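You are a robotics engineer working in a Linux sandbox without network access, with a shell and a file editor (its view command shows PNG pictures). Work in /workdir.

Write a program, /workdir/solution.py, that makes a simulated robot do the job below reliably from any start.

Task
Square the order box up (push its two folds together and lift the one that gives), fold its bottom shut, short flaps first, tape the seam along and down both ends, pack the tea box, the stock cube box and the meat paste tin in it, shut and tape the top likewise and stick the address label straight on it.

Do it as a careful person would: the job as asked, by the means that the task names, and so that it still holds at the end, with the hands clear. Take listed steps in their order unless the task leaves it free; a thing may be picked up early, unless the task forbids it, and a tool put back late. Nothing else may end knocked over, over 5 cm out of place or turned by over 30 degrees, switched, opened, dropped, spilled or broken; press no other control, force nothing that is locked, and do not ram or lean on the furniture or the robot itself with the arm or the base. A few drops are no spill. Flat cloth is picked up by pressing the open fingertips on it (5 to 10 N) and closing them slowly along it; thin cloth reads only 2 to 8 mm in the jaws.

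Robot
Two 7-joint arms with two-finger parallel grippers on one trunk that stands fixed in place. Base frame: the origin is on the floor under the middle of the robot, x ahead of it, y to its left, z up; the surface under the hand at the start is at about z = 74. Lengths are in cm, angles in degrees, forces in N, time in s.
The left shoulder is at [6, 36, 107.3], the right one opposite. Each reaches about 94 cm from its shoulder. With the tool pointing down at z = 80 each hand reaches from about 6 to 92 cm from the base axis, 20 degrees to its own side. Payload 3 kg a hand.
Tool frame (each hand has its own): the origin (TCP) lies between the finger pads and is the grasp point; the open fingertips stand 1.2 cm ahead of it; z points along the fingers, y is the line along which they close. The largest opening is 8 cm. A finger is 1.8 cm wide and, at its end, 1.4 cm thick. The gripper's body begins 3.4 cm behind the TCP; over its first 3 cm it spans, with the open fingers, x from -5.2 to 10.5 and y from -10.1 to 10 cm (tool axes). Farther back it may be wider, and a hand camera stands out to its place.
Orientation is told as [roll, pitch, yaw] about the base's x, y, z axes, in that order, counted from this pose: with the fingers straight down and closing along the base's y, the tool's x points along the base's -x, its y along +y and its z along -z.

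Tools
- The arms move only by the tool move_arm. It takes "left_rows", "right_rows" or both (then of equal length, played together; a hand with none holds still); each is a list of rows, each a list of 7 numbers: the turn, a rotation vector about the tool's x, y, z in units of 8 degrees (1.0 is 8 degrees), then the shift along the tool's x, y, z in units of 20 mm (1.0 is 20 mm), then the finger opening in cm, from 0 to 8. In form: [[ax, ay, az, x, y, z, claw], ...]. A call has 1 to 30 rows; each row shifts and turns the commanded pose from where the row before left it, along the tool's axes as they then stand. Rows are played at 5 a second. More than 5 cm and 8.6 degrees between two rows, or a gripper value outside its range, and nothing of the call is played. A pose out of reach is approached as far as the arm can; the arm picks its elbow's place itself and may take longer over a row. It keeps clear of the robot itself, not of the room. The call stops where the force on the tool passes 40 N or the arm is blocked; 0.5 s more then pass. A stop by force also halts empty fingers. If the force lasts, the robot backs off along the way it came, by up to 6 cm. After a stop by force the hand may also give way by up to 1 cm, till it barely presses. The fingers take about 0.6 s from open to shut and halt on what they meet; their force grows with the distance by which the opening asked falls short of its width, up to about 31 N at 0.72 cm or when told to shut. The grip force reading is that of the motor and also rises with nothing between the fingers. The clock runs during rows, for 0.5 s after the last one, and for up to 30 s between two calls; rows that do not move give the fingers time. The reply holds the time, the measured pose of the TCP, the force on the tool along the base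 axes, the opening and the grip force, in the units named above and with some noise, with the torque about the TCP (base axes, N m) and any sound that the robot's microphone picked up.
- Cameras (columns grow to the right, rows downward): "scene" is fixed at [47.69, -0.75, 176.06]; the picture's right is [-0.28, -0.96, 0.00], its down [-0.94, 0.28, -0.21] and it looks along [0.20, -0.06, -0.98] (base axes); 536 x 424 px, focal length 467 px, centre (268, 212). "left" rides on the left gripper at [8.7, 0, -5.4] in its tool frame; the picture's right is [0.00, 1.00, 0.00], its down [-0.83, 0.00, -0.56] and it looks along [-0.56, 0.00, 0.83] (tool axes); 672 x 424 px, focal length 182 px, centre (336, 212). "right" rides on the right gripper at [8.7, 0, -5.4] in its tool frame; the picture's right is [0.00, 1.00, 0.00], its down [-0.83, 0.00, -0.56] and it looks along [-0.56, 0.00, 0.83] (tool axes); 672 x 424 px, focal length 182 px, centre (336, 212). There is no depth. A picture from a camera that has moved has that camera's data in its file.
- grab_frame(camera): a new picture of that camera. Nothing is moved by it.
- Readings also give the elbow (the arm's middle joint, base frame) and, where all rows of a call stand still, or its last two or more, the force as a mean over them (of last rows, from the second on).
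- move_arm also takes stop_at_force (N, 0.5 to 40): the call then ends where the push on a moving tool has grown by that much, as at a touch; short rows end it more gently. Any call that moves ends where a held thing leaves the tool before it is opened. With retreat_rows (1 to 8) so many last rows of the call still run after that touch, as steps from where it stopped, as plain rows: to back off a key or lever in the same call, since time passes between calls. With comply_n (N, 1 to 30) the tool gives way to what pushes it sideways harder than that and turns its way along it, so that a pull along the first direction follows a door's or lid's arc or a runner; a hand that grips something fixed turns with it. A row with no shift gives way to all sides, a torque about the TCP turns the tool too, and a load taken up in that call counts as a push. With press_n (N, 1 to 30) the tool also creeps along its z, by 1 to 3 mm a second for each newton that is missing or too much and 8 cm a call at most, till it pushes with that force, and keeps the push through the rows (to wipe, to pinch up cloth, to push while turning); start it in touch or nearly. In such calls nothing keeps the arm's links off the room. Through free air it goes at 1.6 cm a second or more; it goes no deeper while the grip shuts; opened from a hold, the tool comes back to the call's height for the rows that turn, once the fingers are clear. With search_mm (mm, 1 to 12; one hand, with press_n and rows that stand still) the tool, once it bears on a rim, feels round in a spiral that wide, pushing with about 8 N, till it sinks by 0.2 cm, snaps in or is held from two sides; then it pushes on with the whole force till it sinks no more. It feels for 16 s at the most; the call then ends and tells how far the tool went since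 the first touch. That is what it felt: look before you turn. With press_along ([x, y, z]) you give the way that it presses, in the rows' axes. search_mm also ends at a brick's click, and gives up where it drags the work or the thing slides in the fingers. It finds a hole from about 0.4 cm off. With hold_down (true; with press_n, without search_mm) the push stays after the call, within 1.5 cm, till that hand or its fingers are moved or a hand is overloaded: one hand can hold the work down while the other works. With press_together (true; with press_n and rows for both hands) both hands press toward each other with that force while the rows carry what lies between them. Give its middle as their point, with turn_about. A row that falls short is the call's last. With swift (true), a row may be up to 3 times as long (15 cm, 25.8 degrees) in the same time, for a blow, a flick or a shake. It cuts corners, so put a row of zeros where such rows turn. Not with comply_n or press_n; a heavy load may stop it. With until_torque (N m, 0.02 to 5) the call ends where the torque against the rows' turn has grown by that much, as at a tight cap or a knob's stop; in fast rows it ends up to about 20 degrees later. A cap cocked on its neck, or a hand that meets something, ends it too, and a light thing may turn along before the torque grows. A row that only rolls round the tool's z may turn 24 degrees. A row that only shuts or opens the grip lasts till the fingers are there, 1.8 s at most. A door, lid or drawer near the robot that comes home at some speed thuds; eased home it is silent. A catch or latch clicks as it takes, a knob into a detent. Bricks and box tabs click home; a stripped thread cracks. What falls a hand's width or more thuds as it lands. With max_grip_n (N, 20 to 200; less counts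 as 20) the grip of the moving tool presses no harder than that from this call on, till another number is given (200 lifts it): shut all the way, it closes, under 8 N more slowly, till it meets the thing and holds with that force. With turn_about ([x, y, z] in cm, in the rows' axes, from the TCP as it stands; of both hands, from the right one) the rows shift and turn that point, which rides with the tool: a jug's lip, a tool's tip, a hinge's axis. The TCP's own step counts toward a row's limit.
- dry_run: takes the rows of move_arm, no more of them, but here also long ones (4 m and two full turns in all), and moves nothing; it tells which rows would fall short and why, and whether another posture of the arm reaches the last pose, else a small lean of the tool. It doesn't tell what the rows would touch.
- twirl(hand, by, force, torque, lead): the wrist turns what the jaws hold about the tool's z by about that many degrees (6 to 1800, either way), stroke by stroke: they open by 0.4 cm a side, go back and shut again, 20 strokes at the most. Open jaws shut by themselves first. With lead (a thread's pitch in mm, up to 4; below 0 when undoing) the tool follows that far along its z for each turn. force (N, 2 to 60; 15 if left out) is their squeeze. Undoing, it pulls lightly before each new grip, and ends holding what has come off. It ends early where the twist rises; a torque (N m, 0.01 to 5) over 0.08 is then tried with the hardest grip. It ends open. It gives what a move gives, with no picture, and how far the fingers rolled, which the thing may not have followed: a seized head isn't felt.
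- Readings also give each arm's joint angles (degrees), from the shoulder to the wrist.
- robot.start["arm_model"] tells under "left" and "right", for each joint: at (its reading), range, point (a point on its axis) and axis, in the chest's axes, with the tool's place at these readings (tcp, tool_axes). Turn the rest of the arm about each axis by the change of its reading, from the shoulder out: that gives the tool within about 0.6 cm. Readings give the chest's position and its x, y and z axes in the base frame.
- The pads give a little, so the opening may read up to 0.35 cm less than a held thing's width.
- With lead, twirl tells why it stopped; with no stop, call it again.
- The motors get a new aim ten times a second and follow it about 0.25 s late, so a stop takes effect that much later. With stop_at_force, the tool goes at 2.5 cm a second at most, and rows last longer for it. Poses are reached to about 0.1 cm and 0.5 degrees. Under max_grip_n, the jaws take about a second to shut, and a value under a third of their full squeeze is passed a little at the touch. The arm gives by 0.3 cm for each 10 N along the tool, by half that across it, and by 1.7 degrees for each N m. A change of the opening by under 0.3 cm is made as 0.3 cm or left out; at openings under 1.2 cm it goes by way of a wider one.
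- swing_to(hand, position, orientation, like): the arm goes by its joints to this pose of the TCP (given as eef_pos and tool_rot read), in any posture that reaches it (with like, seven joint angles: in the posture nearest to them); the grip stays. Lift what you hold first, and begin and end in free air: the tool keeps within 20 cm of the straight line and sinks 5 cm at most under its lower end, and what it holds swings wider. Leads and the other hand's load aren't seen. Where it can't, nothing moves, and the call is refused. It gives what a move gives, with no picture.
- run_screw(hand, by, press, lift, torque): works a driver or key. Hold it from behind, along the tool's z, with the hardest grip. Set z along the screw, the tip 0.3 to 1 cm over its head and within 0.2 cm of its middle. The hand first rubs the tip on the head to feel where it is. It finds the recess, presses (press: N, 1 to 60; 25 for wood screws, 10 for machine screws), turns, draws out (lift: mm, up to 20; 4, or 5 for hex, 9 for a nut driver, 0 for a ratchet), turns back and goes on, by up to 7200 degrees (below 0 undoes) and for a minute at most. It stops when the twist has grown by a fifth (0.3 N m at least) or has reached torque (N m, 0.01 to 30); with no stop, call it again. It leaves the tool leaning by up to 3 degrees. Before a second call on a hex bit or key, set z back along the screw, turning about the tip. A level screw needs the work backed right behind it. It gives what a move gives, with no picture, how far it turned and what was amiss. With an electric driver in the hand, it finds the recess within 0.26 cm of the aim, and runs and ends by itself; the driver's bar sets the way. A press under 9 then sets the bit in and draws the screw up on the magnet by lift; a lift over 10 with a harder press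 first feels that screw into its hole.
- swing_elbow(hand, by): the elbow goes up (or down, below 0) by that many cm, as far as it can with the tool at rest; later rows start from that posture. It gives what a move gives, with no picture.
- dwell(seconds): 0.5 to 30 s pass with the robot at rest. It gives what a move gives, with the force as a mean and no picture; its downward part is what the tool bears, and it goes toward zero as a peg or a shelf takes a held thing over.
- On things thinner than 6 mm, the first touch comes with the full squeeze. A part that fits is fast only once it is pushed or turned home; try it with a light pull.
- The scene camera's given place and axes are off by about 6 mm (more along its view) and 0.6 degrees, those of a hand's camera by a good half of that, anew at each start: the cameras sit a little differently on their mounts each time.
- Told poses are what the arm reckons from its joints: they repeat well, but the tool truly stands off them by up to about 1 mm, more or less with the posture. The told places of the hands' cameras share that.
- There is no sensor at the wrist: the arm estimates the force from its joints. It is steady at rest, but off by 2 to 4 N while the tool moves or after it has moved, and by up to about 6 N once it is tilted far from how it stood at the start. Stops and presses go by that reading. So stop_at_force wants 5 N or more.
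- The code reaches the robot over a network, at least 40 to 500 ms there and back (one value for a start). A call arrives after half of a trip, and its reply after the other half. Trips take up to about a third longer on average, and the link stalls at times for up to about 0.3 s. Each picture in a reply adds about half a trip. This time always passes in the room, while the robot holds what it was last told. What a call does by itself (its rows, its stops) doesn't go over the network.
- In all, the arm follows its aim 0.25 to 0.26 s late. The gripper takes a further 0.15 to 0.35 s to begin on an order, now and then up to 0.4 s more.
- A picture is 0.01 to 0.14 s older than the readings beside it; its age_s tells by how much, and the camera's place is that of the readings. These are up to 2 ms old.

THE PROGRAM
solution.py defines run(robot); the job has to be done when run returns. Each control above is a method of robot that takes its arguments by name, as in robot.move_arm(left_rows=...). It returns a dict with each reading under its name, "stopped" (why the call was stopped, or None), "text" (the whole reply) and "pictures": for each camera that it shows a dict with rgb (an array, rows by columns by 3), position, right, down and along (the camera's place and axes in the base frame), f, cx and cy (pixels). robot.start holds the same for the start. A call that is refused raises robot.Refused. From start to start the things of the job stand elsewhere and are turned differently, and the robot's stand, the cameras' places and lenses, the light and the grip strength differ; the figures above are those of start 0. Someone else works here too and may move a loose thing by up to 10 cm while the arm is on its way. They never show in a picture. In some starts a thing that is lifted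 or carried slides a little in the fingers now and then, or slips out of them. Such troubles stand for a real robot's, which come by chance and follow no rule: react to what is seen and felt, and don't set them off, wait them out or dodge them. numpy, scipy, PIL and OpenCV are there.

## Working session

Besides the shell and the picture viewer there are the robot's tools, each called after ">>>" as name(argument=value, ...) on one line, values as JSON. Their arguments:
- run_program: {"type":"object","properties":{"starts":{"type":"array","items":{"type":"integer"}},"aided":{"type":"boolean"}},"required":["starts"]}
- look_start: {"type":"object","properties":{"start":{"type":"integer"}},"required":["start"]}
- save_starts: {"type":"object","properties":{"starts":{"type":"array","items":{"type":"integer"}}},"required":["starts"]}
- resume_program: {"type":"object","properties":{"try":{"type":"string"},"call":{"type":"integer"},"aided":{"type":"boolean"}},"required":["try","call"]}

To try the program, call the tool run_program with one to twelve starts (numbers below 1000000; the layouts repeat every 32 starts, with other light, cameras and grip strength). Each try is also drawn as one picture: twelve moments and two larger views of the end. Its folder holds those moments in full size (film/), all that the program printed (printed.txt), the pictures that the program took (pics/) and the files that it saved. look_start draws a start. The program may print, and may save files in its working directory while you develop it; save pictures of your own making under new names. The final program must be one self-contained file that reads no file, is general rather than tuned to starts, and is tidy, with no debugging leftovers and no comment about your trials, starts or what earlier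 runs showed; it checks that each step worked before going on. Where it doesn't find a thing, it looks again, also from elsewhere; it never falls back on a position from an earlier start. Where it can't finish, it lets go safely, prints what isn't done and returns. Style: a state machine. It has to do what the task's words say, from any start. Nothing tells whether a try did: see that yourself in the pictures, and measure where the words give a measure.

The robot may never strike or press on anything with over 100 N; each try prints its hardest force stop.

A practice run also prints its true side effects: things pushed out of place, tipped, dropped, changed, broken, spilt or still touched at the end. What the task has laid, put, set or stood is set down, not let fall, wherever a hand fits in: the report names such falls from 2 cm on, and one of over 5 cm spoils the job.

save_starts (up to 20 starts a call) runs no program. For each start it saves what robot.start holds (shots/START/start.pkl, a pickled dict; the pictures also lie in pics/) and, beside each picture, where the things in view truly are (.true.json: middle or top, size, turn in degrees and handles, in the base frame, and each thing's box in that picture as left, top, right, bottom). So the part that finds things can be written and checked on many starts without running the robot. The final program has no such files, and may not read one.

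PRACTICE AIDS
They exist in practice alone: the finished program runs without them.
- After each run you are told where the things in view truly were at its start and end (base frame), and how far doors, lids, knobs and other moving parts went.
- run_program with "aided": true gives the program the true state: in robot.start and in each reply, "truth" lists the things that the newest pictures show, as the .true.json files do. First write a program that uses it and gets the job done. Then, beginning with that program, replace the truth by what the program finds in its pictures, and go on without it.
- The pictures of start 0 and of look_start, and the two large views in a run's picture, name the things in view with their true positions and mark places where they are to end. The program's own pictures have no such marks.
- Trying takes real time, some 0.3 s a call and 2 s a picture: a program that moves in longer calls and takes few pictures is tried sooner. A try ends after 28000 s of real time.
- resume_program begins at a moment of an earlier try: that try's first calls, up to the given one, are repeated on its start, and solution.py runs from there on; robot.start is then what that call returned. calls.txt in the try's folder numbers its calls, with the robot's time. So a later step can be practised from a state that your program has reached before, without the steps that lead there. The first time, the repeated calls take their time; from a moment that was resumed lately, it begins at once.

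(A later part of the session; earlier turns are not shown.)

```bash
cd /workdir; cat src/b_vision.py
```

```text
# ------------------------------------------------------------------ models
# A model is a list of convex faces in the frame of its Spot: along, across, up.

def rectangle(length, width, along=0.0, across=0.0):
    return np.array([(1, 1), (-1, 1), (-1, -1), (1, -1)]) * (length / 2, width / 2) + (along, across)


def circle(radius, along=0.0, across=0.0):
    return np.array([(along + radius * cosd(a), across + radius * sind(a)) for a in range(0, 360, 18)])


def sheet(outline, height):
    return np.column_stack([outline, np.full(len(outline), height)])


def prism(outline, low, high):
    bottom, top = sheet(outline, low), sheet(outline, high)
    return [top] + [np.array([bottom[k - 1], bottom[k], top[k], top[k - 1]]) for k in range(len(top))]


def section(shear):
    """The corners of the box, seen along its tube."""
    signs = rectangle(2, 2)
    return signs @ [[LENGTH / 2 + BOARD * sind(shear), 0], [HALF_WIDTH * cosd(shear), WIDTH / 2 * sind(shear) + BOARD]]


def flaps(rim, angles, outward=Z):
    """The flaps on a rim, counted left, near, right, far. At 0 they go on from the walls, at 90 they are shut."""
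    faces = []
    for start, end, angle in zip(rim, np.roll(rim, -1, axis=0), angles):
        edge = unit(end - start)
        hinge = np.array([start + 0.5 * edge, end - 0.5 * edge]) + BOARD * sind(angle) * outward
        faces.append(np.vstack([hinge, hinge[::-1] + FLAP * (outward * cosd(angle) + np.cross(Z, edge) * sind(angle))]))
    return faces


def lying_tube(shear):
    corners = section(shear)
    faces = prism(corners, -WALL / 2, WALL / 2)[1:]
    for end in (-1, 1):
        faces += flaps(sheet(corners, end * WALL / 2), np.zeros(4), end * Z)
    return [face[:, (2, 0, 1)] * (1, -1, 1) + corners[0, 1] * Z for face in faces]


def standing_box(deck, shear, *flap_angles):
    faces = prism(section(shear), 0, deck - BOARD)
    return faces + flaps(faces[0], flap_angles)


FLAP_ANGLES = {'open': (0, 0, 0, 0), 'short flaps shut': (0, 90, 0, 90), 'long flaps ajar': (45, 90, 45, 90),
               'shut': (90, 90, 90, 90)}

GOODS = {'tea box': (10.0, 5.5, 4.0), 'stock cube box': (7.5, 4.8, 2.8), 'meat paste tin': (5.4, 5.4, 3.8)}

HANDLE = prism(rectangle(12.8, 2.0, -5.55), 1.6, 4.3)

# For each thing on the table: its colour, the parts that have that colour and the ways it is turned at first.
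# The gun's Spot is where the jaws take it.
LOOKS = {
    'tea box': ('green', prism(rectangle(10.0, 5.5), 0, 4.0), range(0, 180, 20)),
    'stock cube box': ('orange', prism(rectangle(7.5, 4.8), 0, 2.8), range(0, 180, 20)),
    'meat paste tin': ('gold', [sheet(circle(2.7), 3.8)], [0]),
    'tape gun': ('red', HANDLE + [sheet(circle(3.6, 6.85, 2.75), 5.4)], range(-48, 49, 8)),
    'label feeder': ('dark', prism(rectangle(11.0, 12.0), 0, 7.3), range(-36, 37, 18)),
}
# The same for things that have fallen on another side, with all the ways they can be turned.
FALLEN_LOOKS = {
    'tea box': ('green', prism(rectangle(10.0, 4.0), 0, 5.5), range(0, 180, 20)),
    'stock cube box': ('orange', prism(rectangle(7.5, 2.8), 0, 4.8), range(0, 180, 20)),
    'meat paste tin': ('red and gold', [face[:, (0, 2, 1)] + 2.7 * Z for face in prism(circle(2.7), -1.9, 1.9)],
                       range(0, 180, 30)),
    'tape gun': ('red', prism(rectangle(11.6, 2.0, -6.15), 1.6, 4.3) + [sheet(circle(3.6, 6.85, -2.75)[12:19], 5.2)],
                 range(-144, 216, 8)),
}
LABEL_PAPER = [sheet(rectangle(9.8, 7.6, -0.8), 0)]
FEEDER_HEIGHT = 7.5

# The room that each takes up, in blocks of length, width, height, along and across; the main one first.
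BLOCKS = {
    **{name: [(*size, 0, 0)] for name, size in GOODS.items()},
    'tape gun': [(10.6, 10.6, 5.6, 6.9, 2.7), (13, 2.4, 4.4, -5.5, 0), (10, 6, 5.6, 14, -1.5)],
    'label feeder': [(11.2, 12, 7.7, 0, 0), (3.2, 7.8, 7.7, -7, 0)],
}


# ------------------------------------------------------------------ vision

def ramp(value, zero, one):
    return np.clip((value - zero) / (one - zero), 0, 1)


class View:
    """The part of a hand camera's picture that is clear of the fingers."""

    ROWS = 262
    # Hue, its tolerance, and the strengths at which a colour begins and is full.
    HUES = {'card': (55, 25, 0.06, 0.3), 'orange': (55, 20, 0.3, 0.55), 'gold': (85, 15, 0.08, 0.25),
            'green': (160, 25, 0.06, 0.25), 'red': (4, 18, 0.25, 0.6)}
    # The lightness at which a grey begins and is full.
    GREYS = {'dark': (-0.3, -0.6), 'white': (-0.1, 0.25)}

    def __init__(self, hand, picture):
        self.hand = hand
        self.told = np.array(picture['position']), np.column_stack([picture[key] for key in ('right', 'down', 'along')])
        self.position, self.axes = self.told
        self.focal, self.centre = picture['f'], np.array([picture['cx'], picture['cy']]) - 0.5
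        rgb = np.asarray(picture['rgb'], np.uint8)
        self.grey = cv2.cvtColor(rgb[:self.ROWS], cv2.COLOR_RGB2GRAY)
        # Colours are taken relative to the grey things in view, starting from the gripper's body.
        logs = np.log(cv2.GaussianBlur(rgb.astype(np.float32), (0, 0), 0.8) + 6)
        chroma, light = -np.diff(logs, axis=2), logs.mean(axis=2)
        neutral = np.linalg.norm(chroma - np.median(chroma[-30:], axis=(0, 1)), axis=2) < 0.1
        chroma = (chroma - np.median(chroma[neutral], axis=0))[:self.ROWS]
        self.light = (light - np.median(light[neutral]))[:self.ROWS]
        self.hue = np.degrees(np.arctan2(chroma[..., 1], chroma[..., 0]))
        self.strength = np.linalg.norm(chroma, axis=2)
        self.maps = {}

    def correct(self, error):
        """Allow for the camera's seat on its mount: a shift and a turn in its own axes."""
        position, camera_axes = self.told
        self.position = position + camera_axes @ error[:3]
        self.axes = camera_axes @ Rotation.from_rotvec(error[3:], degrees=True).as_matrix()
        return self

    def project(self, points):
        local = (points - self.position) @ self.axes
        return self.centre + self.focal * local[..., :2] / np.maximum(local[..., 2:], 0.5)

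    def colour_map(self, colour):
        """From 0 to 1, how much each pixel has that colour. Print is filled in."""
        if colour not in self.maps:
            if ' and ' in colour:
                share = np.maximum(*map(self.colour_map, colour.split(' and ')))
            elif colour in self.HUES:
                hue, tolerance, faint, full = self.HUES[colour]
                share = ramp(np.abs(wrap(self.hue - hue)), tolerance + 8, tolerance) * ramp(self.strength, faint, full)
            else:
                share = ramp(self.strength, 0.28, 0.16) * ramp(self.light, *self.GREYS[colour])
            size = 3 if colour in ('card', 'red', 'dark') else 7
            self.maps[colour] = cv2.morphologyEx(share.astype(np.float32), cv2.MORPH_CLOSE, np.ones((size, size)))
        return self.maps[colour]

    @staticmethod
    def sample(image, pixels, outside=0.0):
        return map_coordinates(image, [pixels[..., 1], pixels[..., 0]], order=1, cval=outside, output=float)

    def share(self, colour, points):
        return self.sample(self.colour_map(colour), self.project(points))

    def outline(self, faces, points, tangents):
        """Which points on the edges lie on the outline of the faces, and its outward normals there."""
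        silhouette = np.zeros(np.add(self.grey.shape, 400), np.uint8)
        for face in faces:
            corners = np.clip(self.project(face) + 200, -9000, 9000)
            cv2.fillConvexPoly(silhouette, np.round(corners * 8).astype(np.int32), 1, shift=3)
        pixels = self.project(points)
        normals = (self.project(points + 0.05 * tangents) - pixels) @ [[0, 1], [-1, 0]]
        normals /= np.linalg.norm(normals, axis=1, keepdims=True) + 1e-9
        behind, ahead = (self.sample(silhouette, pixels + 200 + side * 2 * normals) for side in (-1, 1))
        chosen = np.flatnonzero(np.abs(behind - ahead) > 0.9)
        return chosen, pixels[chosen], (normals * np.sign(behind - ahead)[:, None])[chosen]

    def edges(self, colour, pixels, normals, reach):
        """How far along each normal the colour ends; nan where it does not."""
        steps = np.arange(-reach - 2.5, reach + 2.51, 0.25)
        profiles = self.sample(self.colour_map(colour), pixels[:, None] + steps[:, None] * normals[:, None], np.nan)
        weights = np.sin(np.linspace(0, 2 * np.pi, 21))
        drops = np.nan_to_num(sliding_window_view(profiles, 21, axis=1) @ weights / weights[:10].sum())
        offsets = steps[10:-10]
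        best = np.argmax(drops - 0.15 * np.abs(offsets) / reach, axis=1)
        return np.where(drops.max(axis=1, initial=0) > 0.3, offsets[best], np.nan)

    def features(self):
        """Rays in the camera's axes to the picture's key points, and their descriptors."""
        sift = cv2.SIFT_create(contrastThreshold=0.02, enable_precise_upscale=True)
        points, descriptors = sift.detectAndCompute(self.grey, None)
        rays = sheet((np.array([point.pt for point in points]) - self.centre) / self.focal, 1)
        return (rays / np.linalg.norm(rays, axis=1, keepdims=True),
                np.sqrt(descriptors / descriptors.sum(axis=1, keepdims=True)))


def ray_gaps(first, second, first_rays, second_rays):
    """By what angle, in radians, rays from two views miss each other."""
    base = unit(second.position - first.position)
    first_rays, second_rays = first_rays @ first.axes.T, second_rays @ second.axes.T
    first_normals, second_normals = np.cross(base, first_rays), np.cross(base, second_rays)
    return ((first_normals * second_rays).sum(axis=-1)
            / np.sqrt((first_normals ** 2).sum(axis=-1) + (second_normals ** 2).sum(axis=-1)))


def search(views, colour, faces, spots, height):
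    """The likeliest of the spots, best first: the model has its colour there and its surroundings have not."""
    middles = [face.mean(axis=0) for face in faces]
    rims = [np.vstack([face, (face + np.roll(face, 1, axis=0)) / 2]) for face in faces]
    inside = np.vstack([middle + 0.8 * (rim - middle) for middle, rim in zip(middles, rims)] + middles)
    low, high = inside.min(axis=0), inside.max(axis=0)
    ring = sheet((low + high)[:2] / 2 + circle(1.0) * (0.7 * (high - low)[:2] + 2), (low + high)[2] / 2)
    merits = []
    for part in np.array_split(spots, len(spots) // 1500 + 1):
        turns = Rotation.from_euler('z', part[:, 2:], degrees=True).as_matrix()
        points = np.vstack([inside, ring]) @ turns.transpose(0, 2, 1) + sheet(part[:, :2], TABLE + height)[:, None]
        shares = sum(view.share(colour, points) for view in views)
        merits.extend(shares[:, :len(inside)].mean(axis=1) - 0.6 * shares[:, len(inside):].mean(axis=1))
    merits = np.array(merits)
    while merits.max() > 0.15:
        best = spots[np.argmax(merits)]
        merits[np.linalg.norm((spots - best) * (1, 1, 0.03), axis=1) < 4] = 0
        yield best


def fit(views, colour, model, guess, height):
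    """Move x, y, yaw and the model's own angles until its outline lies on the colour's edges.

    Returns them with the share of the outline that does, in each view.
    """
    def placed(values):
        turn = rot(Z, values[2])
        return [face @ turn.T + (values[0], values[1], TABLE + height) for face in model(*values[3:])]

    def sides(values):
        faces = placed(values)
        starts = np.vstack(faces)
        return starts, np.vstack([np.roll(face, -1, axis=0) for face in faces]) - starts

    def edge_points(values):
        starts, spans = sides(values)
        return starts[owners] + fractions[:, None] * spans[owners]

    def misses(values):
        points = edge_points(values)
        return np.concatenate([((view.project(points[chosen]) - targets) * normals).sum(axis=1)
                               for view, chosen, targets, normals in matches] + [(values - guess)[2:] / 15])

    values = guess = np.array(guess, float)
    counts = np.ceil(np.linalg.norm(sides(values)[1], axis=1) / 0.9).astype(int)
    owners = np.repeat(np.arange(len(counts)), counts)
    fractions = np.concatenate([(np.arange(count) + 0.5) / count for count in counts])
    for reach in (14, 9, 6, 4, 3, 2):
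        matches, support = [], []
        for view in views:
            chosen, pixels, normals = view.outline(placed(values), edge_points(values), sides(values)[1][owners])
            offsets = view.edges(colour, pixels, normals, reach)
            seen = np.isfinite(offsets)
            matches.append((view, chosen[seen], (pixels + offsets[:, None] * normals)[seen], normals[seen]))
            in_picture = np.isfinite(view.sample(view.light, pixels, np.nan))
            support.append(np.sum(np.abs(offsets[seen]) < reach) / max(in_picture.sum(), len(chosen) / 2, 1))
        values = least_squares(misses, values, bounds=(guess - 20, guess + 20), loss='cauchy', f_scale=reach / 3,
                               max_nfev=8).x
    return values, np.array(support)


def locate(views, colour, model, spots, angles=(), height=0.0, tries=8, taken=lambda spot: False):
    """The best fit from among the spots that are not taken, and its support in each view."""
    fits = [(Spot(0, 0, 0), np.zeros(len(views)))]
    for guess in islice(search(views, colour, model(*angles), spots, height), tries):
        values, support = fit(views, colour, model, [*guess, *angles], height)
        if not taken(Spot(*values[:3])):
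            fits.append((Spot(*values[:3]), support))
            if support.mean() > 0.8:
                break
    return max(fits, key=lambda found: found[1].max() + found[1].mean())


def grid(xs, ys, yaws):
    return np.array(list(product(xs, ys, yaws)), float)


def around(spot, span, turn):
    offsets = np.arange(-span, span + 0.1, 1.5)
    return grid(spot.x + offsets, spot.y + offsets, spot.yaw + np.arange(-turn, turn + 1, 10))


def see_box(views, shapes, yaw, deck):
    """Which of the shapes the box has and where it is, or None. The first shape has the benefit of the doubt."""
    models = {'flat': (partial(lying_tube, 2), ()), 'lying': (lying_tube, (63,)),
              **{shape: (partial(standing_box, deck), (90, *angles)) for shape, angles in FLAP_ANGLES.items()}}
    spots = grid(np.arange(48, 87, 2), np.arange(-40, 21, 2), yaw + np.arange(-25, 26, 10))
    fits = {shape: locate(views, 'card', models[shape][0], spots, models[shape][1], tries=2) for shape in shapes}
    shape = max(fits, key=lambda shape: fits[shape][1].mean() + 0.08 * (shape == shapes[0]))
    spot, support = fits[shape]
    return (shape, replace(spot, yaw=wrap(spot.yaw + 35, 180) - 35)) if support.mean() > 0.55 else None


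def facing_roll(views, gun):
    """The handle of a fallen gun looks the same from both ends. The roll of tape tells which is the front."""
    def roll_seen(spot):
        rim = np.array([spot.point(*point, 5.2) for point in circle(4.4, 6.85, -2.75)])
        return sum(view.share('orange', rim).sum() for view in views)

    return max(gun, replace(gun.moved(-12.3), yaw=wrap(gun.yaw + 144) + 36, fallen=True), key=roll_seen)


def facing_lid(views, tin):
    """A fallen tin has much the same outline from all sides. Its golden ends tell how it is turned."""
    view = max(views, key=lambda view: view.share('red', sheet(circle(1.5, tin.x, tin.y), TABLE + 4)).sum())

    def lid_seen(spot):
        facing = unit(view.position - spot.point(up=2.7)) @ spot.across
        lid = np.array([spot.point(along, 1.9 * np.sign(facing), up) for along, up in circle(1.8, 0, 2.7)])
        return abs(facing) * (view.share('gold', lid).mean() - 0.5)

    return max((replace(tin, yaw=yaw) for yaw in range(0, 180, 5)), key=lid_seen)


def see_thing(views, name, taken, near=None, sure=0.68, anyhow=False):
    """Where the thing is, or None. With anyhow it may have fallen, else it lies as it did."""
    def attempt(fallen):
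        colour, faces, yaws = (FALLEN_LOOKS if fallen else LOOKS)[name]
        if anyhow:
            yaws = FALLEN_LOOKS[name][2]
        elif near and name == 'tape gun':
            yaws = near.yaw + np.array(LOOKS[name][2])
        places = around(near, 12, 0) if near else grid(np.arange(42, 103, 1.5), np.arange(-76, 53, 1.5), [0])
        spots = np.vstack([places * (1, 1, 0) + (0, 0, yaw) for yaw in yaws])
        spot, support = locate(views, colour, lambda: faces, spots, tries=8 if near else 20, taken=taken)
        return replace(spot, fallen=fallen), support.max()

    spot, support = max(map(attempt, (False, True) if anyhow else (bool(near and near.fallen),)),
                        key=lambda found: found[1] - 0.05 * found[0].fallen)
    if spot.fallen and name == 'tape gun' and anyhow:
        spot = facing_roll(views, spot)
    elif spot.fallen and name == 'meat paste tin':
        spot = facing_lid(views, spot)
    return spot if support > sure else None


def see_in_box(view, name, box):
    """Whether some square centimetres of the thing's colour show inside the box, however it lies there."""
    floor = np.array([box.point(along / 2, across / 2, 3) for along, across in product(range(-22, 23), range(-16, 17))])
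    shows = view.share(FALLEN_LOOKS[name][0], floor) > 0.7
    if name == 'stock cube box':  # the tape in the seam has its colour, but lies in the shade
        shows &= view.sample(view.light, view.project(floor)) > -1
    return shows.sum() / 4 > 6


def see_gun_slip(views, pose):
    """How the gun has shifted and turned in the jaws of the hand at that pose, in its tool frame, or None."""
    # It can only move in the plane of the pads, so that plane takes the table's place.
    plane = pose[1][:, (0, 2, 1)] * (-1, 1, 1)
    for view in views:
        view.position, view.axes = (view.position - pose[0]) @ plane + TABLE * Z, plane.T @ view.axes
    handle = [(face - HANDLE_HEIGHT * Z)[:, (0, 2, 1)] * (1, -1, 1) for face in HANDLE]
    spot, support = locate(views, 'red', lambda: handle, grid(range(-1, 12), (-1, 0, 1), range(-20, 25, 4)))
    return (np.array([-spot.x, 0, spot.y]), rot(Y, spot.yaw)) if support.max() > 0.5 else None


def see_label(views, near, height):
    spot, support = locate(views, 'white', lambda: LABEL_PAPER, around(near, 7.5, 30), height=height)
    return spot if support.max() > 0.7 else None


def see_tape(views, box, deck):
    """Whether tape covers both sides of the seam and runs down the near end."""
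    def covered(points, beside):
        def strength(view, across):
            return view.sample(view.strength, view.project(points + across * box.across), np.nan)
        return max(np.mean(np.minimum(strength(view, -0.6), strength(view, 0.6))
                           > np.fmin(strength(view, -beside), strength(view, beside)) + 0.08) for view in views)
    return (covered(np.array([box.point(along, 0, deck) for along in range(-11, 12)]), 6) > 0.85
            and covered(np.array([box.point(-HALF_LENGTH, 0, deck - down) for down in (1, 1.5, 2, 2.5, 3)]), 6) > 0.7)


def see_table_edge(views):
    """The x of the table's near edge: there the light changes all along a line, in every view."""
    xs = np.arange(30, 66, 0.25)
    points = grid(xs, np.arange(-50, 41, 2), [TABLE])
    steps = [np.abs(view.sample(view.light, view.project(points + 0.4 * X), np.nan)
                    - view.sample(view.light, view.project(points - 0.4 * X), np.nan)) for view in views]
    mean = np.nansum(steps, axis=0) / np.maximum(np.isfinite(steps).sum(axis=0), 3)
    return xs[np.median(mean.reshape(len(xs), -1), axis=1).argmax()]


class Cameras:
    """The two hand cameras."""

    def __init__(self, robot):
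        self.robot = robot
        self.errors = {hand: np.zeros(6) for hand in SIDE}

    def look(self, *hands):
        return [View(hand, self.robot.grab_frame(camera=hand)['pictures'][hand]).correct(self.errors[hand])
                for hand in hands]

    def calibrate(self, views):
        """Find how the cameras sit on their mounts, from points that several views share."""
        matches = []
        for (first, (rays, looks)), (second, (other_rays, other_looks)) in combinations(
                [(view, view.features()) for view in views], 2):
            likeness = looks @ other_looks.T * (np.abs(ray_gaps(first, second, rays[:, None], other_rays)) < 0.03)
            partners = likeness.argmax(axis=1)
            second_best, best = np.sort(likeness, axis=1)[:, -2:].T
            sure = ((likeness.argmax(axis=0)[partners] == np.arange(len(rays)))
                    & (best > 0.88) & (1 - best < 0.55 * (1 - second_best)))
            matches.append((first, second, rays[sure], other_rays[partners[sure]]))

        def misses(errors):
            self.errors = dict(zip(SIDE, errors.reshape(2, 6)))
            for view in views:
                view.correct(self.errors[view.hand])
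            return np.concatenate([views[0].focal * ray_gaps(*match) for match in matches] + [0.6 * errors])

        errors = np.zeros(12)
        for scale in (2, 0.8, 0.3):
            errors = least_squares(misses, errors, loss='cauchy', f_scale=scale).x
        misses(errors)
```

```bash
cd /workdir; cat src/d_dev.py; cat mk.py; cat ed.py; cat lg.sh; cat e.py
```

```text
# ================= development harness =================
import pickle, json, base64, traceback, sys
def astuple(s): return (s.x,s.y,s.yaw)+((1,) if s.fallen else ())
LOG=open('log.txt','w')
def log(*a): print(*a,file=LOG,flush=True)
def r1(v,n=1): return str(np.round(np.asarray(v,float),n).tolist()).replace(', ',',')
class Spy:
    def __init__(s,r,n=0):
        s.r=r; s.start=r.start; s.Refused=r.Refused; s.n=n; s.truth={}; s.npic=0; s.last=None; s.shots=[]; s.note(r.start); s.clock=r.start.get('clock',0); s.tag=''; s.held=s.start['left_wrist_force'][2]>10
    def note(s,o):
        for x in o.get('truth') or []: s.truth[x['name']]=x
    def __getattr__(s,k):
        f=getattr(s.r,k)
        def g(**kw):
            s.n+=1; o=f(**kw); s.note(o)
            if 'left_eef_pos' in o: s.last={a:b for a,b in o.items() if a.endswith(('eef_pos','tool_rot','width'))}
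            s.clock=o.get('clock',s.clock)
            if k=='move_arm':
                t=f"{s.n} t{s.clock:.0f}"
                for h in SIDE:
                    if h+'_rows' in kw: t+=f" {h[0]}{r1(np.array(o[h+'_eef_pos'])-[0,0,74])} F{np.round(o[h+'_wrist_force']).astype(int).tolist()} w{o[h+'_width']:.2f}{' g%.0f'%o[h+'_grasp_force'] if o[h+'_grasp_force']>8 else ''}{r1(o[h+'_tool_rot']) if JOINTS else ''}".replace(', ',',')+(f" q{np.round(o[h+'_joint angles']).astype(int).tolist()}".replace(', ',',') if JOINTS or o['stopped'] and 'changed by' not in o['stopped'] else '')
                if 'left_rows' not in kw and s.held: t+=f" L{np.round(o['left_wrist_force']).astype(int).tolist()}".replace(', ',',')
                if 'left_rows' in kw: s.held=o['left_wrist_force'][2]>10
                ex=[l for l in o['text'].split('\n') if not l.startswith(('left','right','chest','clock','stop'))]
                st=o['stopped'] or ''
                log(t,'TOUCH' if 'changed by as much' in st else st[:200],' | '.join(ex)[:200])
            elif k=='grab_frame':
                p=o['pictures'][kw['camera']]; s.npic+=1
                s.shots.append(dict(n=s.n,cam=kw['camera'],tag=s.tag,truth=o.get('truth'),known=dict(s.truth),last=s.last,**{a:np.array(p[a]) for a in ('position','right','down','along','f','cx','cy')}))
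                pickle.dump(s.shots,open('shots.pkl','wb'))
            elif k in('swing_to','swing_elbow'): log(s.n,'swing',kw['hand'],np.round(o[kw['hand']+'_joint angles']).astype(int).tolist())
            elif k=='dry_run': log(s.n,'dry',o['text'][:150])
            return o
        return g
    def state(s):
        o=''
        for n,t in sorted(s.truth.items()):
            if 'now' in t and abs(t['now'])>1.5 and n not in('order box back wall','order box right wall'): o+=''.join(w[0] for w in n.split()[2:])+f"{t['now']:.0f} "
        t=s.truth.get('order box')
        return o+str(t and (t['centre'],t['yaw'],t['tilt']))
def true_box(T,shape,near):
    t=T['order box']; c=np.array(t['centre'])
    if shape=='flat':
        a=t['yaw']+90; return Spot(*(c-8.5*heading(a+90))[:2],a)
    if shape=='lying':
        a=t['yaw']+90; return Spot(*(c-8.85*cosd(T['order box left wall']['now'])*heading(a+90))[:2],a)
    l,r,k=[np.array(T[f'order box {n} wall']['centre']) for n in ('left','right','back')]
    a=near.yaw+wrap(bearing(l-r)-near.yaw,180)
    return Spot(*((l+r)/2)[:2],a)
def true_thing(T,name):
    if name=='tape gun':
        t=T['red tape gun']; return Spot(*(np.array(t['handles'][0])+6.1*heading(t['yaw']))[:2],t['yaw'])
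    if name=='label':
        t=T['address label']; return Spot(*t['centre'][:2],t['yaw']+90)
    t=T[name]; return Spot(*t['centre'][:2],t['yaw'])
# truth checks
SPY=None; SUP=[]
def _err(v,t,per=360):
    d=v.centre-t.centre; return r1([d@t.along,d@t.across,wrap(v.yaw-t.yaw,per)])
_locate=locate
def locate(*a,**k):
    o=_locate(*a,**k); SUP.append(r1(o[1],2)); return o
def _sup():
    o=''.join(SUP); SUP.clear(); return o
def _tag(views,t):
    for s in SPY.shots[-len(views):]: s['tag']=s['tag'] or t
    pickle.dump(SPY.shots,open('shots.pkl','wb'))
_see_box,_see_thing,_see_label,_see_tape=see_box,see_thing,see_label,see_tape
THINGS=[]
def see_box(views,shapes,yaw,deck):
    if THINGS: log('   things',' '.join(THINGS)); THINGS.clear()
    o=_see_box(views,shapes,yaw,deck); _tag(views,f'box:{shapes[0]}:{int(deck<15)}'); e=''
    try: e='err'+_err(o[1],true_box(SPY.truth,o[0],o[1]),180)+' '+SPY.state()
    except Exception: pass
    log(f'   BOX p{SPY.npic-len(views)}',shapes[0],'->',o and (o[0]+r1(astuple(o[1]))),_sup(),e); return o
def see_thing(views,name,taken,near=None,sure=0.68,anyhow=False):
    o=_see_thing(views,name,taken,near,sure,anyhow); e=''
    try: e='err'+_err(o,true_thing(SPY.truth,name),1 if 'tin' in name else 180)
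    except Exception: pass
    if near and sure==0.68 and sys._getframe(2).f_code.co_name=='see': THINGS.append(f"{name.split()[0]}{_sup()}{e if o else '-'}"+(f' MOVED {o.distance(near):.1f}' if o and o.distance(near)>1.5 else '')); return o
    _tag(views,'thing:'+name)
    t=SPY.truth.get({'tape gun':'red tape gun'}.get(name,name))
    log(f'   THING p{SPY.npic-len(views)}',name,o and r1(astuple(o)),_sup(),e,t and (t['centre'],t['yaw'],t['tilt'])); return o
def see_label(views,near,height):
    o=_see_label(views,near,height); e=''; _tag(views,'label')
    try: e='err'+_err(o,true_thing(SPY.truth,'label'),180)
    except Exception: pass
    t=SPY.truth.get('address label')
    log(f'   LABEL p{SPY.npic-len(views)}',o and r1(astuple(o)),_sup(),e,t and (t['centre'],t['yaw'],t['tilt'])); return o
def see_tape(views,box,deck):
    o=_see_tape(views,box,deck); _tag(views,'tape'); log(f'   TAPE p{SPY.npic-len(views)}',o); return o or TRUE
_see_in_box=see_in_box
def see_in_box(view,name,box):
    o=_see_in_box(view,name,box); _tag([view],'inbox'); t=SPY.truth.get(name); e=''
    if t: d=np.array(t['centre'])-box.centre; e=f"{r1([d@box.along,d@box.across,d[2]])} yaw {wrap(t['yaw']-box.yaw,180):.0f} tilt {t['tilt']}"
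    log(f'   INBOX p{SPY.npic-1}',name,o,e); return o
_see_gun_slip=see_gun_slip
def see_gun_slip(views,pose):
    o=_see_gun_slip(views,pose); _tag(views,'slip'); t=SPY.truth.get('red tape gun'); e=''
    if t:
        c,h=[(np.array(q)-pose[0])@pose[1] for q in (t['centre'],t['handles'][0])]; d=unit((h-c)*(1,0,1)); e=f"true {r1(h*(1,0,1)-6.1*d)} {np.degrees(np.arctan2(-d[2],d[0])):.1f}"
    log(f'   SLIP p{SPY.npic-1}',o and (r1(o[0]),round(np.degrees(np.arctan2(o[1][0,2],o[1][0,0])),1)),_sup(),e); return o
def in_hand(job,hand,name,tag):
    spy=job.arms.robot
    if not spy.truth or not TRUE: return
    job.cameras.look(hand); _tag([0],'held:'+tag); t=spy.truth.get(name); p,R=job.arms.pose(hand)
    if t: log(f'   HELD p{spy.npic-1}',tag,r1((np.array(t['centre'])-p)@R),[r1((np.array(h)-p)@R) for h in t.get('handles',[])],t['yaw'],t['tilt'])
_move=Arms.move
def move(s,path,*a,**k):
    ok=_move(s,path,*a,**k)
    if not ok and not s.reading['stopped']:
        for h in path[-1]:
            miss=np.linalg.norm(s.pose(h)[0]-path[-1][h][0])
            if miss>1:
                t=s.robot.r.dry_run(**{h+'_rows':s.rows(h,[path[-1][h]])})['text']; s.robot.n+=1
                log(f'   SHORT {h} by {miss:.1f} q',np.round(s.reading[h+'_joint angles']).astype(int).tolist(),'elbow',r1(s.reading[h+'_elbow'],0),t[:300].replace('\n',' | '))
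    return ok
Arms.move=move
class DevJob(Job):
    def step(s,state):
        spy=s.arms.robot
        d={k:v for k,v in s.__dict__.items() if k not in('arms','cameras')}
        e=dict(errors=s.cameras.errors)
        blob=plain(dict(state=state,job=d,eyes=e,claw=s.arms.claw,aim=s.arms.aim,reading={k:v for k,v in s.arms.reading.items() if k not in('pictures','truth','arm_model')},truth=spy.truth,n=spy.n))
        pickle.dump(blob,open(f'state_{spy.n}.pkl','wb'))
        log(f'== {state} call {spy.n} t{spy.clock:.0f}')
        if state in STOP and s.started: raise SystemExit
        s.started=True
        try: return super().step(state)
        except Setback as e:
            log('SETBACK',e)
            if HALT: print('SETBACK',state,e); raise SystemExit
            raise
    def hold_edge(s):
        in_hand(s,'right','red tape gun','gun mid'); super().hold_edge()
    def run_tape(s):
        super().run_tape(); in_hand(s,'right','red tape gun','gun done')
    def stow(s,name,entry,goal):
        in_hand(s,STOWAGE[name].hand,name,name); super().stow(name,entry,goal)
    def calibrate(s):
        o=super().calibrate(); pickle.dump(s.cameras.errors,open('errors.pkl','wb')); log('   CAL',s.table_edge,[r1(e,2) for e in s.cameras.errors.values()]); return o
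def plain(x):
    if isinstance(x,Spot): return ('Spot',x.x,x.y,x.yaw,x.fallen)
    if isinstance(x,dict): return {k:plain(v) for k,v in x.items()}
    return x
def unplain(x):
    if isinstance(x,tuple) and len(x) in(4,5) and isinstance(x[0],str) and x[0]=='Spot': return Spot(*x[1:])
    if isinstance(x,dict): return {k:unplain(v) for k,v in x.items()}
    return x
def run(robot):
    B=unplain(pickle.loads(base64.b64decode(RESUME))) if RESUME else None
    if B: B["job"]["bumps"]=Counter(B["job"].get("bumps",{}))
    if B: B["job"]["visits"]=Counter(B["job"].get("visits",{})); B['state']={'label':'take_label'}.get(B['state'],B['state'])
    if B: B["job"]["strips"]=Counter(B["job"].get("strips",{}))
    if B and B["job"].get("blank"): B["job"].setdefault("table_edge",B["job"]["blank"].x-19)
    if B: B["job"].setdefault("handled",{'tape gun'} if B["job"]["gun_home"] else set())
    spy=Spy(robot,B['n'] if B else 0)
    if B: spy.start=B['reading']; spy.truth={**B['truth'],**spy.truth}
    job=DevJob(spy)
    globals()['SPY']=spy
    if B:
        job.__dict__.update(B['job']); job.cameras.__dict__.update(B['eyes']); job.arms.claw=B['claw']; job.arms.aim=B['aim']
    job.started=False
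    try:
        if 'experiment' in globals(): experiment(job,spy)
        else: job.run(*([B['state']] if B else []))
    except SystemExit: pass
    except Exception: print(traceback.format_exc()[-900:])
    log('END',spy.state())
import sys,argparse,base64,glob,os
p=argparse.ArgumentParser(); p.add_argument('-r',nargs=2); p.add_argument('--stop',default=''); p.add_argument('--final',action='store_true'); p.add_argument('--see',action='store_true'); p.add_argument('--go',action='store_true'); p.add_argument('-j',action='store_true'); p.add_argument('-e')
a=p.parse_args(); S='/workdir/src/'
vis='b_vision.py' if os.path.exists(S+'b_vision.py') else 'b_stub.py'
s=''.join(open(S+f).read() for f in ('a_base.py',vis,'c_job.py'))
if not a.final:
    R=''
    if a.r:
        d="/workdir/runs/"+a.r[0]; R=base64.b64encode(open(f'{d}/state_{a.r[1]}.pkl','rb').read()).decode(); print(d,a.r[1])
    s+=f"\nRESUME={R!r}; STOP={a.stop.split(',')!r}; TRUE={not a.see}; HALT={not a.go}; JOINTS={a.j}\n"+open(S+'d_dev.py').read()
    if a.e: s+=open(a.e).read()
open('/workdir/solution.py','w').write(s); compile(s,'solution.py','exec')
class F:
    def __init__(s,n): s.p='/workdir/src/'+{'a':'a_base','b':'b_vision','c':'c_job','d':'d_dev'}[n]+'.py'; s.s=open(s.p).read()
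    def rep(s,a,b):
        assert s.s.count(a)==1,(s.s.count(a),a); s.s=s.s.replace(a,b); open(s.p,'w').write(s.s)
    def span(s,a,b,new):
        assert s.s.count(a)==1,(s.s.count(a),a); i=s.s.index(a); j=s.s.index(b,i); s.s=s.s[:i]+new+s.s[j:]; open(s.p,'w').write(s.s)
A,B,C,D=map(F,'abcd')
#!/bin/bash
# lg.sh run [awk-start-regex] [n] [width]
awk "/${2:-^}/{p=1} p" runs/$1/log.txt | sed -E 's/ q\[[^]]*\]//g; s/(w[0-9.]+( g[0-9]+)?)\[[^]]*\]/\1/g; s/; the commanded pose is now the measured one//; s/\(the readings are from after the stop\)//; s/ [a-z]{2,3}[0-9]+//g' | cut -c1-${4:-170} | head -${3:-40}
def experiment(job,spy):
    r=spy.r; job.arms.reading=r.start; a=job.arms; a.sync('left','right'); a.claw={'left':6,'right':0}
    job.box=Spot(61.9,-10.2,-12.3); home=Spot(74.8,-55.7,9.3)
    def tr(n,pose,**k):
        turn=Rotation.from_matrix(pose[1]@TOOL_DOWN).as_euler('xyz',degrees=True)
        try:
            o=r.swing_to(hand='right',position=pose[0].tolist(),orientation=turn.tolist(),**k); a.reading=o; a.sync('right')
            print(n,'OK',o['right_joint angles'],o['right_eef_pos'],o['right_width'],o['stopped']); return True
        except r.Refused as e: print(n,'refused',str(e)[:230])
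    print(r.start['right_joint angles'])
    for n,p in (('home',job.gun_grip(home,18)),('beside',job.beside_box()),('high',shifted(job.beside_box(),15*Z)),('here',shifted(a.pose('right'),10*X+5*Z))):
        if tr(n+' plain',p,like=PLAIN_POSTURE): return
    for n,p in (('home',job.gun_grip(home,18)),('beside',job.beside_box()),('high',shifted(job.beside_box(),15*Z))):
        if tr(n+' any',p): break
    tr('home plain',job.gun_grip(home,18),like=PLAIN_POSTURE)
```

```bash
cd /workdir; awk '/^== tape call 107/{p=1} p' runs/112_start221/log.txt | cut -c1-230 | sed -n 25,90p
```

```text
132 t270 l[53.8,-8.6,20.2] F[-1,0,17] w7.89[0.0,-12.3,-12.8] q[24,24,21,111,-24,38,47]  
133 t271 l[53.8,-8.6,20.2] F[-2,0,19] w7.89[0.0,-12.3,-12.8] q[24,24,21,111,-24,38,47]  
134 t272 l[53.8,-8.6,20.2] F[-2,1,21] w7.89[0.0,-12.3,-12.8] q[24,24,21,111,-24,38,47]  
135 t274 r[77.5,-13.8,30.5] F[0,2,-6] w2.19 g32[83.0,83.1,-20.0] q[-12,38,20,93,91,68,43] L[-1,0,21]  
136 t278 r[75.3,-13.4,32.9] F[3,2,-7] w2.23 g32[83.3,81.5,-20.0] q[-13,32,22,98,92,68,41] L[-1,0,21]  heard: rip
137 t280 r[75.2,-13.4,36.2] F[3,2,-7] w2.23 g32[83.2,81.5,-20.1] q[-14,29,22,98,92,68,44] L[-1,0,21]  heard: rip
138 t284 r[73.0,-12.7,38.6] F[0,3,-6] w2.19 g32[84.8,80.0,-18.4] q[-14,24,23,103,94,68,43] L[0,0,21]  heard: rip
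139 t285 r[73.0,-12.7,38.3] F[0,3,-5] w2.19 g32[84.8,80.0,-18.5] q[-14,24,23,103,94,68,43] L[0,0,21]  
140 t286 r[73.0,-12.7,38.0] F[0,3,-5] w2.19 g32[84.7,80.0,-18.5] q[-14,24,23,103,94,68,42] L[0,0,21]  
141 t287 r[73.0,-12.6,38.0] F[-1,2,-1] w2.19 g32[84.7,80.0,-18.5] q[-14,24,23,103,94,68,42] L[1,0,21]  
142 t288 r[73.0,-12.7,38.0] F[-1,2,2] w2.19 g32[85.9,80.0,-17.4] q[-14,24,23,103,94,68,42] L[1,0,21]  
143 t290 r[67.5,-11.4,37.8] F[0,2,3] w2.19 g32[88.2,73.3,-15.3] q[-15,16,24,115,99,69,31] L[1,0,21]  heard: rip
144 t294 l[59.1,15.0,27.1] F[0,-2,-1] w8.01[0.1,-0.2,-12.7] q[4,8,18,118,-3,54,11]  
145 t299 l[65.5,-2.8,21.5] F[2,0,0] w6.00[0.1,54.9,76.7] q[2,37,25,95,52,54,65]  
146 t301 l[65.5,-2.8,20.3] F[1,2,5] w6.00[-0.1,55.0,76.5] q[3,39,25,95,52,53,64]  
147 t302 l[65.5,-2.8,20.3] F[2,2,12] w6.00[-0.1,55.1,76.4] q[2,39,25,95,52,53,64]  
148 t303 l[65.6,-2.8,20.3] F[4,0,17] w6.00[-0.2,55.1,76.4] q[3,39,25,95,52,53,64]  
149 t304 l[65.6,-2.8,20.3] F[4,0,18] w6.00[-0.2,55.2,76.4] q[2,39,25,95,52,53,64]  
150 t310 r[49.9,-7.3,37.8] F[1,2,5] w2.19 g33[88.5,71.2,-14.7] q[-11,-13,27,146,114,74,24] L[4,0,18]  heard: rip, rip, rip, rip, rip
151 t314 r[33.9,-3.5,26.4] F[0,3,1] w2.19 g32[89.7,10.5,-13.8] q[-7,-20,43,170,138,80,-53] L[4,0,16]  heard: rip
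152 t317 r[31.3,-3.0,24.8] F[-2,2,-5] w2.19 g32[89.6,12.1,-13.9] q[-4,-19,45,173,143,81,-55] L[4,-1,17]  
153 t321 r[32.2,-3.1,24.8] F[-2,2,-5] w2.19 g32[89.6,12.1,-13.8] q[-6,-18,44,172,141,81,-55] L[3,-2,17]  
154 t324 r[32.4,-3.4,19.6] F[-2,2,-4] w2.19 g32[89.8,12.3,-13.8] q[-11,2,43,168,134,81,-72] L[2,-1,16]  
155 t331 r[30.8,-3.0,26.0] F[-1,3,-6] w2.19 g32[89.9,12.0,-13.8] q[5,-21,36,174,144,78,-54] L[1,-1,16]  heard: rip, rip
156 t333 r[30.5,-2.9,24.8] F[-1,2,-5] w2.19 g31[89.9,12.0,-13.8] q[11,-17,30,173,143,78,-59] L[2,0,17]  
157 t337 r[31.8,-3.2,24.8] F[-2,3,-6] w2.19 g32[89.9,12.0,-13.8] q[9,-15,29,172,140,78,-59] L[2,-1,16]  
158 t340 r[32.1,-3.3,19.6] F[-2,3,-5] w2.19 g32[89.9,12.0,-13.8] q[5,1,27,168,136,82,-71] L[4,-1,15]  
159 t347 r[30.7,-3.0,26.1] F[1,2,-5] w2.19 g32[89.9,12.0,-13.8] q[12,-20,29,174,142,76,-56] L[2,-2,15]  
160 t350 r[29.4,-2.6,24.8] F[-1,3,-5] w2.19 g32[89.9,11.9,-13.8] q[42,-15,-3,174,141,72,-65] L[2,-1,18]  
161 t356 r[31.2,-3.0,24.8] F[-1,3,-6] w2.19 g32[89.9,12.0,-13.8] q[40,-14,-4,172,138,73,-64] L[2,-1,17]  
162 t359 r[31.5,-3.2,19.6] F[-1,4,-6] w2.19 g32[89.9,12.0,-13.8] q[39,1,-5,169,137,83,-71] L[4,0,15]  
163 t362 r[37.2,-4.6,27.3] F[-2,2,-6] w2.19 g32[89.5,43.9,-14.0] q[36,-12,-9,165,127,71,-26] L[2,0,16]  
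164 t364 r[38.7,-4.9,28.2] F[-2,3,-6] w2.19 g32[89.0,49.1,-14.2] q[35,-12,-10,163,125,70,-18] L[2,0,16]  
165 t365 r[39.2,-5.0,28.5] F[-2,3,-6] w2.19 g32[89.1,50.2,-14.1] q[35,-12,-10,162,124,70,-17] L[2,0,15]  
166 t366 r[39.6,-5.1,29.0] F[-1,3,-6] w2.19 g32[89.0,51.0,-14.2] q[35,-13,-10,162,123,69,-15] L[2,0,16]  
167 t367 r[40.3,-5.3,29.6] F[-1,3,-7] w2.19 g32[88.7,53.1,-14.3] q[35,-13,-10,161,122,69,-11] L[2,0,16]  
168 t368 r[41.3,-5.5,30.2] F[-1,3,-6] w2.19 g32[88.6,56.1,-14.4] q[34,-13,-11,160,120,68,-7] L[2,0,16]  heard: snap
169 t370 r[33.6,-3.8,28.1] F[-1,2,-6] w2.19 g32[88.7,48.8,-14.5] q[38,-19,-5,169,132,67,-21] L[1,0,16]  
170 t376 r[36.5,-25.0,36.6] F[-2,2,-6] w2.19 g32[87.5,74.8,-15.7] q[80,-99,-76,148,162,-33,-76] L[4,0,15]  
   SHORT right by 4.2 q [80, -99, -76, 148, 162, -33, -76] elbow [8.0,-68.0,104.0] right hand would fall short: row 1 (row 1: joint 2, 5, 6 at its end (1 is at the shoulder); short by 4.0 cm and 5.0 degrees; another posture of the
172 t378 r[37.4,-25.4,36.3] F[-2,2,-5] w2.19 g32[87.8,75.7,-16.0] q[80,-98,-78,146,164,-33,-79] L[4,0,15]  
   SHORT right by 50.3 q [80, -98, -78, 146, 164, -33, -79] elbow [9.0,-68.0,105.0] right hand would fall short: row 1 (row 1: joint 2, 5, 6 at its end (1 is at the shoulder); short by 50.2 cm and 125.0 degrees; another posture of
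175 t379 r[37.6,-25.3,36.2] F[-2,2,-5] w2.19 g32[87.5,75.2,-16.3] q[80,-98,-78,146,163,-33,-79] L[4,0,15]  
   SHORT right by 57.4 q [80, -98, -78, 146, 163, -33, -79] elbow [9.0,-68.0,105.0] right hand would fall short: row 1 (row 1: joint 2, 5, 6 at its end (1 is at the shoulder); short by 57.3 cm and 125.0 degrees; another posture of
177 t381 r[37.7,-25.3,36.1] F[-2,2,-5] w2.19 g32[85.8,75.1,-17.9] q[81,-97,-78,146,163,-33,-79] L[4,0,15]  
   SHORT right by 58.2 q [81, -97, -78, 146, 163, -33, -79] elbow [9.0,-68.0,105.0] right hand would fall short: row 1 (row 1: joint 2, 5, 6 at its end (1 is at the shoulder); short by 58.0 cm and 124.0 degrees; another posture of
179 t383 r[37.7,-25.4,36.1] F[-1,2,-1] w5.00[85.8,75.1,-17.9] q[80,-97,-78,146,163,-33,-79] L[4,0,15]  heard: thud, thud
180 t384 r[37.7,-25.4,36.1] F[-1,2,-1] w5.00[85.8,75.1,-17.9] q[80,-97,-78,146,163,-33,-79] L[4,0,15]  
181 t385 l[65.5,-2.8,30.1] F[2,-1,0] w6.00[0.1,54.8,76.7] q[2,30,25,94,50,59,72]  
== inspect_tape call 181 t385
182 t387 l[64.5,-1.8,30.6] F[3,1,1] w8.01[-4.2,50.9,69.3] q[2,28,25,95,47,60,70] r[37.8,-25.3,36.0] F[-1,1,-1] w8.01[84.3,74.8,-19.3] q[81,-97,-78,146,163,-33,-79]  
   SHORT left by 22.3 q [2, 28, 25, 95, 47, 60, 70] elbow [27.0,32.0,132.0] every row is in reach
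   SHORT right by 13.5 q [81, -97, -78, 146, 163, -33, -79] elbow [9.0,-68.0,105.0] right hand would fall short: row 1 (row 1: joint 5, 6 at its end (1 is at the shoulder); short by 13.5 cm and 127.0 degrees; another posture of th
185 swing left [6, -22, 24, 137, -1, 46, 30]
186 swing right [5, -33, 0, 148, -2, 45, 7]
   THING p45 tape gun None [0.15,0.0][0.0,0.1]  ([40.2, -26.0, 107.1], -17.0, 89)
189 t398 l[56.0,23.9,38.1] F[-1,-2,-2] w8.01[-0.1,-11.9,0.2] q[1,-14,12,130,0,52,14] r[55.9,-44.3,38.1] F[0,1,0] w8.01[0.3,-12.4,-0.3] q[2,-16,-11,132,-1,52,-8]  
   THING p47 tape gun None [0.0,0.0][0.0,0.0]  ([40.2, -26.0, 107.1], -17.0, 89)
192 t401 l[44.0,6.6,43.8] F[0,0,-1] w8.01[0.4,-22.1,-0.1] q[9,-28,29,133,0,54,37] r[44.0,-27.1,43.9] F[0,1,0] w8.01[-0.4,-21.8,0.2] q[7,-44,7,149,0,54,13]  
   THING p49 tape gun None [0.1,0.02][0.08,0.0]  ([40.2, -26.0, 107.1], -17.0, 89)
195 t404 l[49.0,11.8,39.0] F[-1,0,-2] w8.01[-0.3,-20.4,0.0] q[6,-22,24,137,-1,46,30] r[49.0,-32.4,39.1] F[0,1,1] w8.01[0.0,-20.1,0.2] q[5,-33,1,148,-2,45,6]  
   THING p51 tape gun None [0.34,0.28][0.61,0.53]  ([40.2, -26.0, 107.1], -17.0, 89)
198 t412 l[56.0,23.8,38.1] F[0,-1,-1] w8.01[0.0,-11.7,0.1] q[1,-14,12,130,0,53,14] r[55.9,-44.2,37.9] F[0,1,-1] w8.01[0.0,-11.7,-0.3] q[1,-16,-10,131,-1,52,-8]  
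   THING p53 tape gun None [0.0,0.12][0.0,0.3]  ([40.2, -26.0, 107.1], -17.0, 89)
201 t419 l[44.0,6.8,43.9] F[-1,-2,0] w8.01[0.0,-22.1,-0.1] q[9,-28,28,134,0,53,36] r[44.1,-27.3,44.0] F[0,2,0] w8.01[0.1,-22.3,0.0] q[7,-44,7,149,0,54,12]  
   THING p55 tape gun None [0.15,0.18][0.56,0.64]  ([40.2, -26.0, 107.1], -17.0, 89)
```

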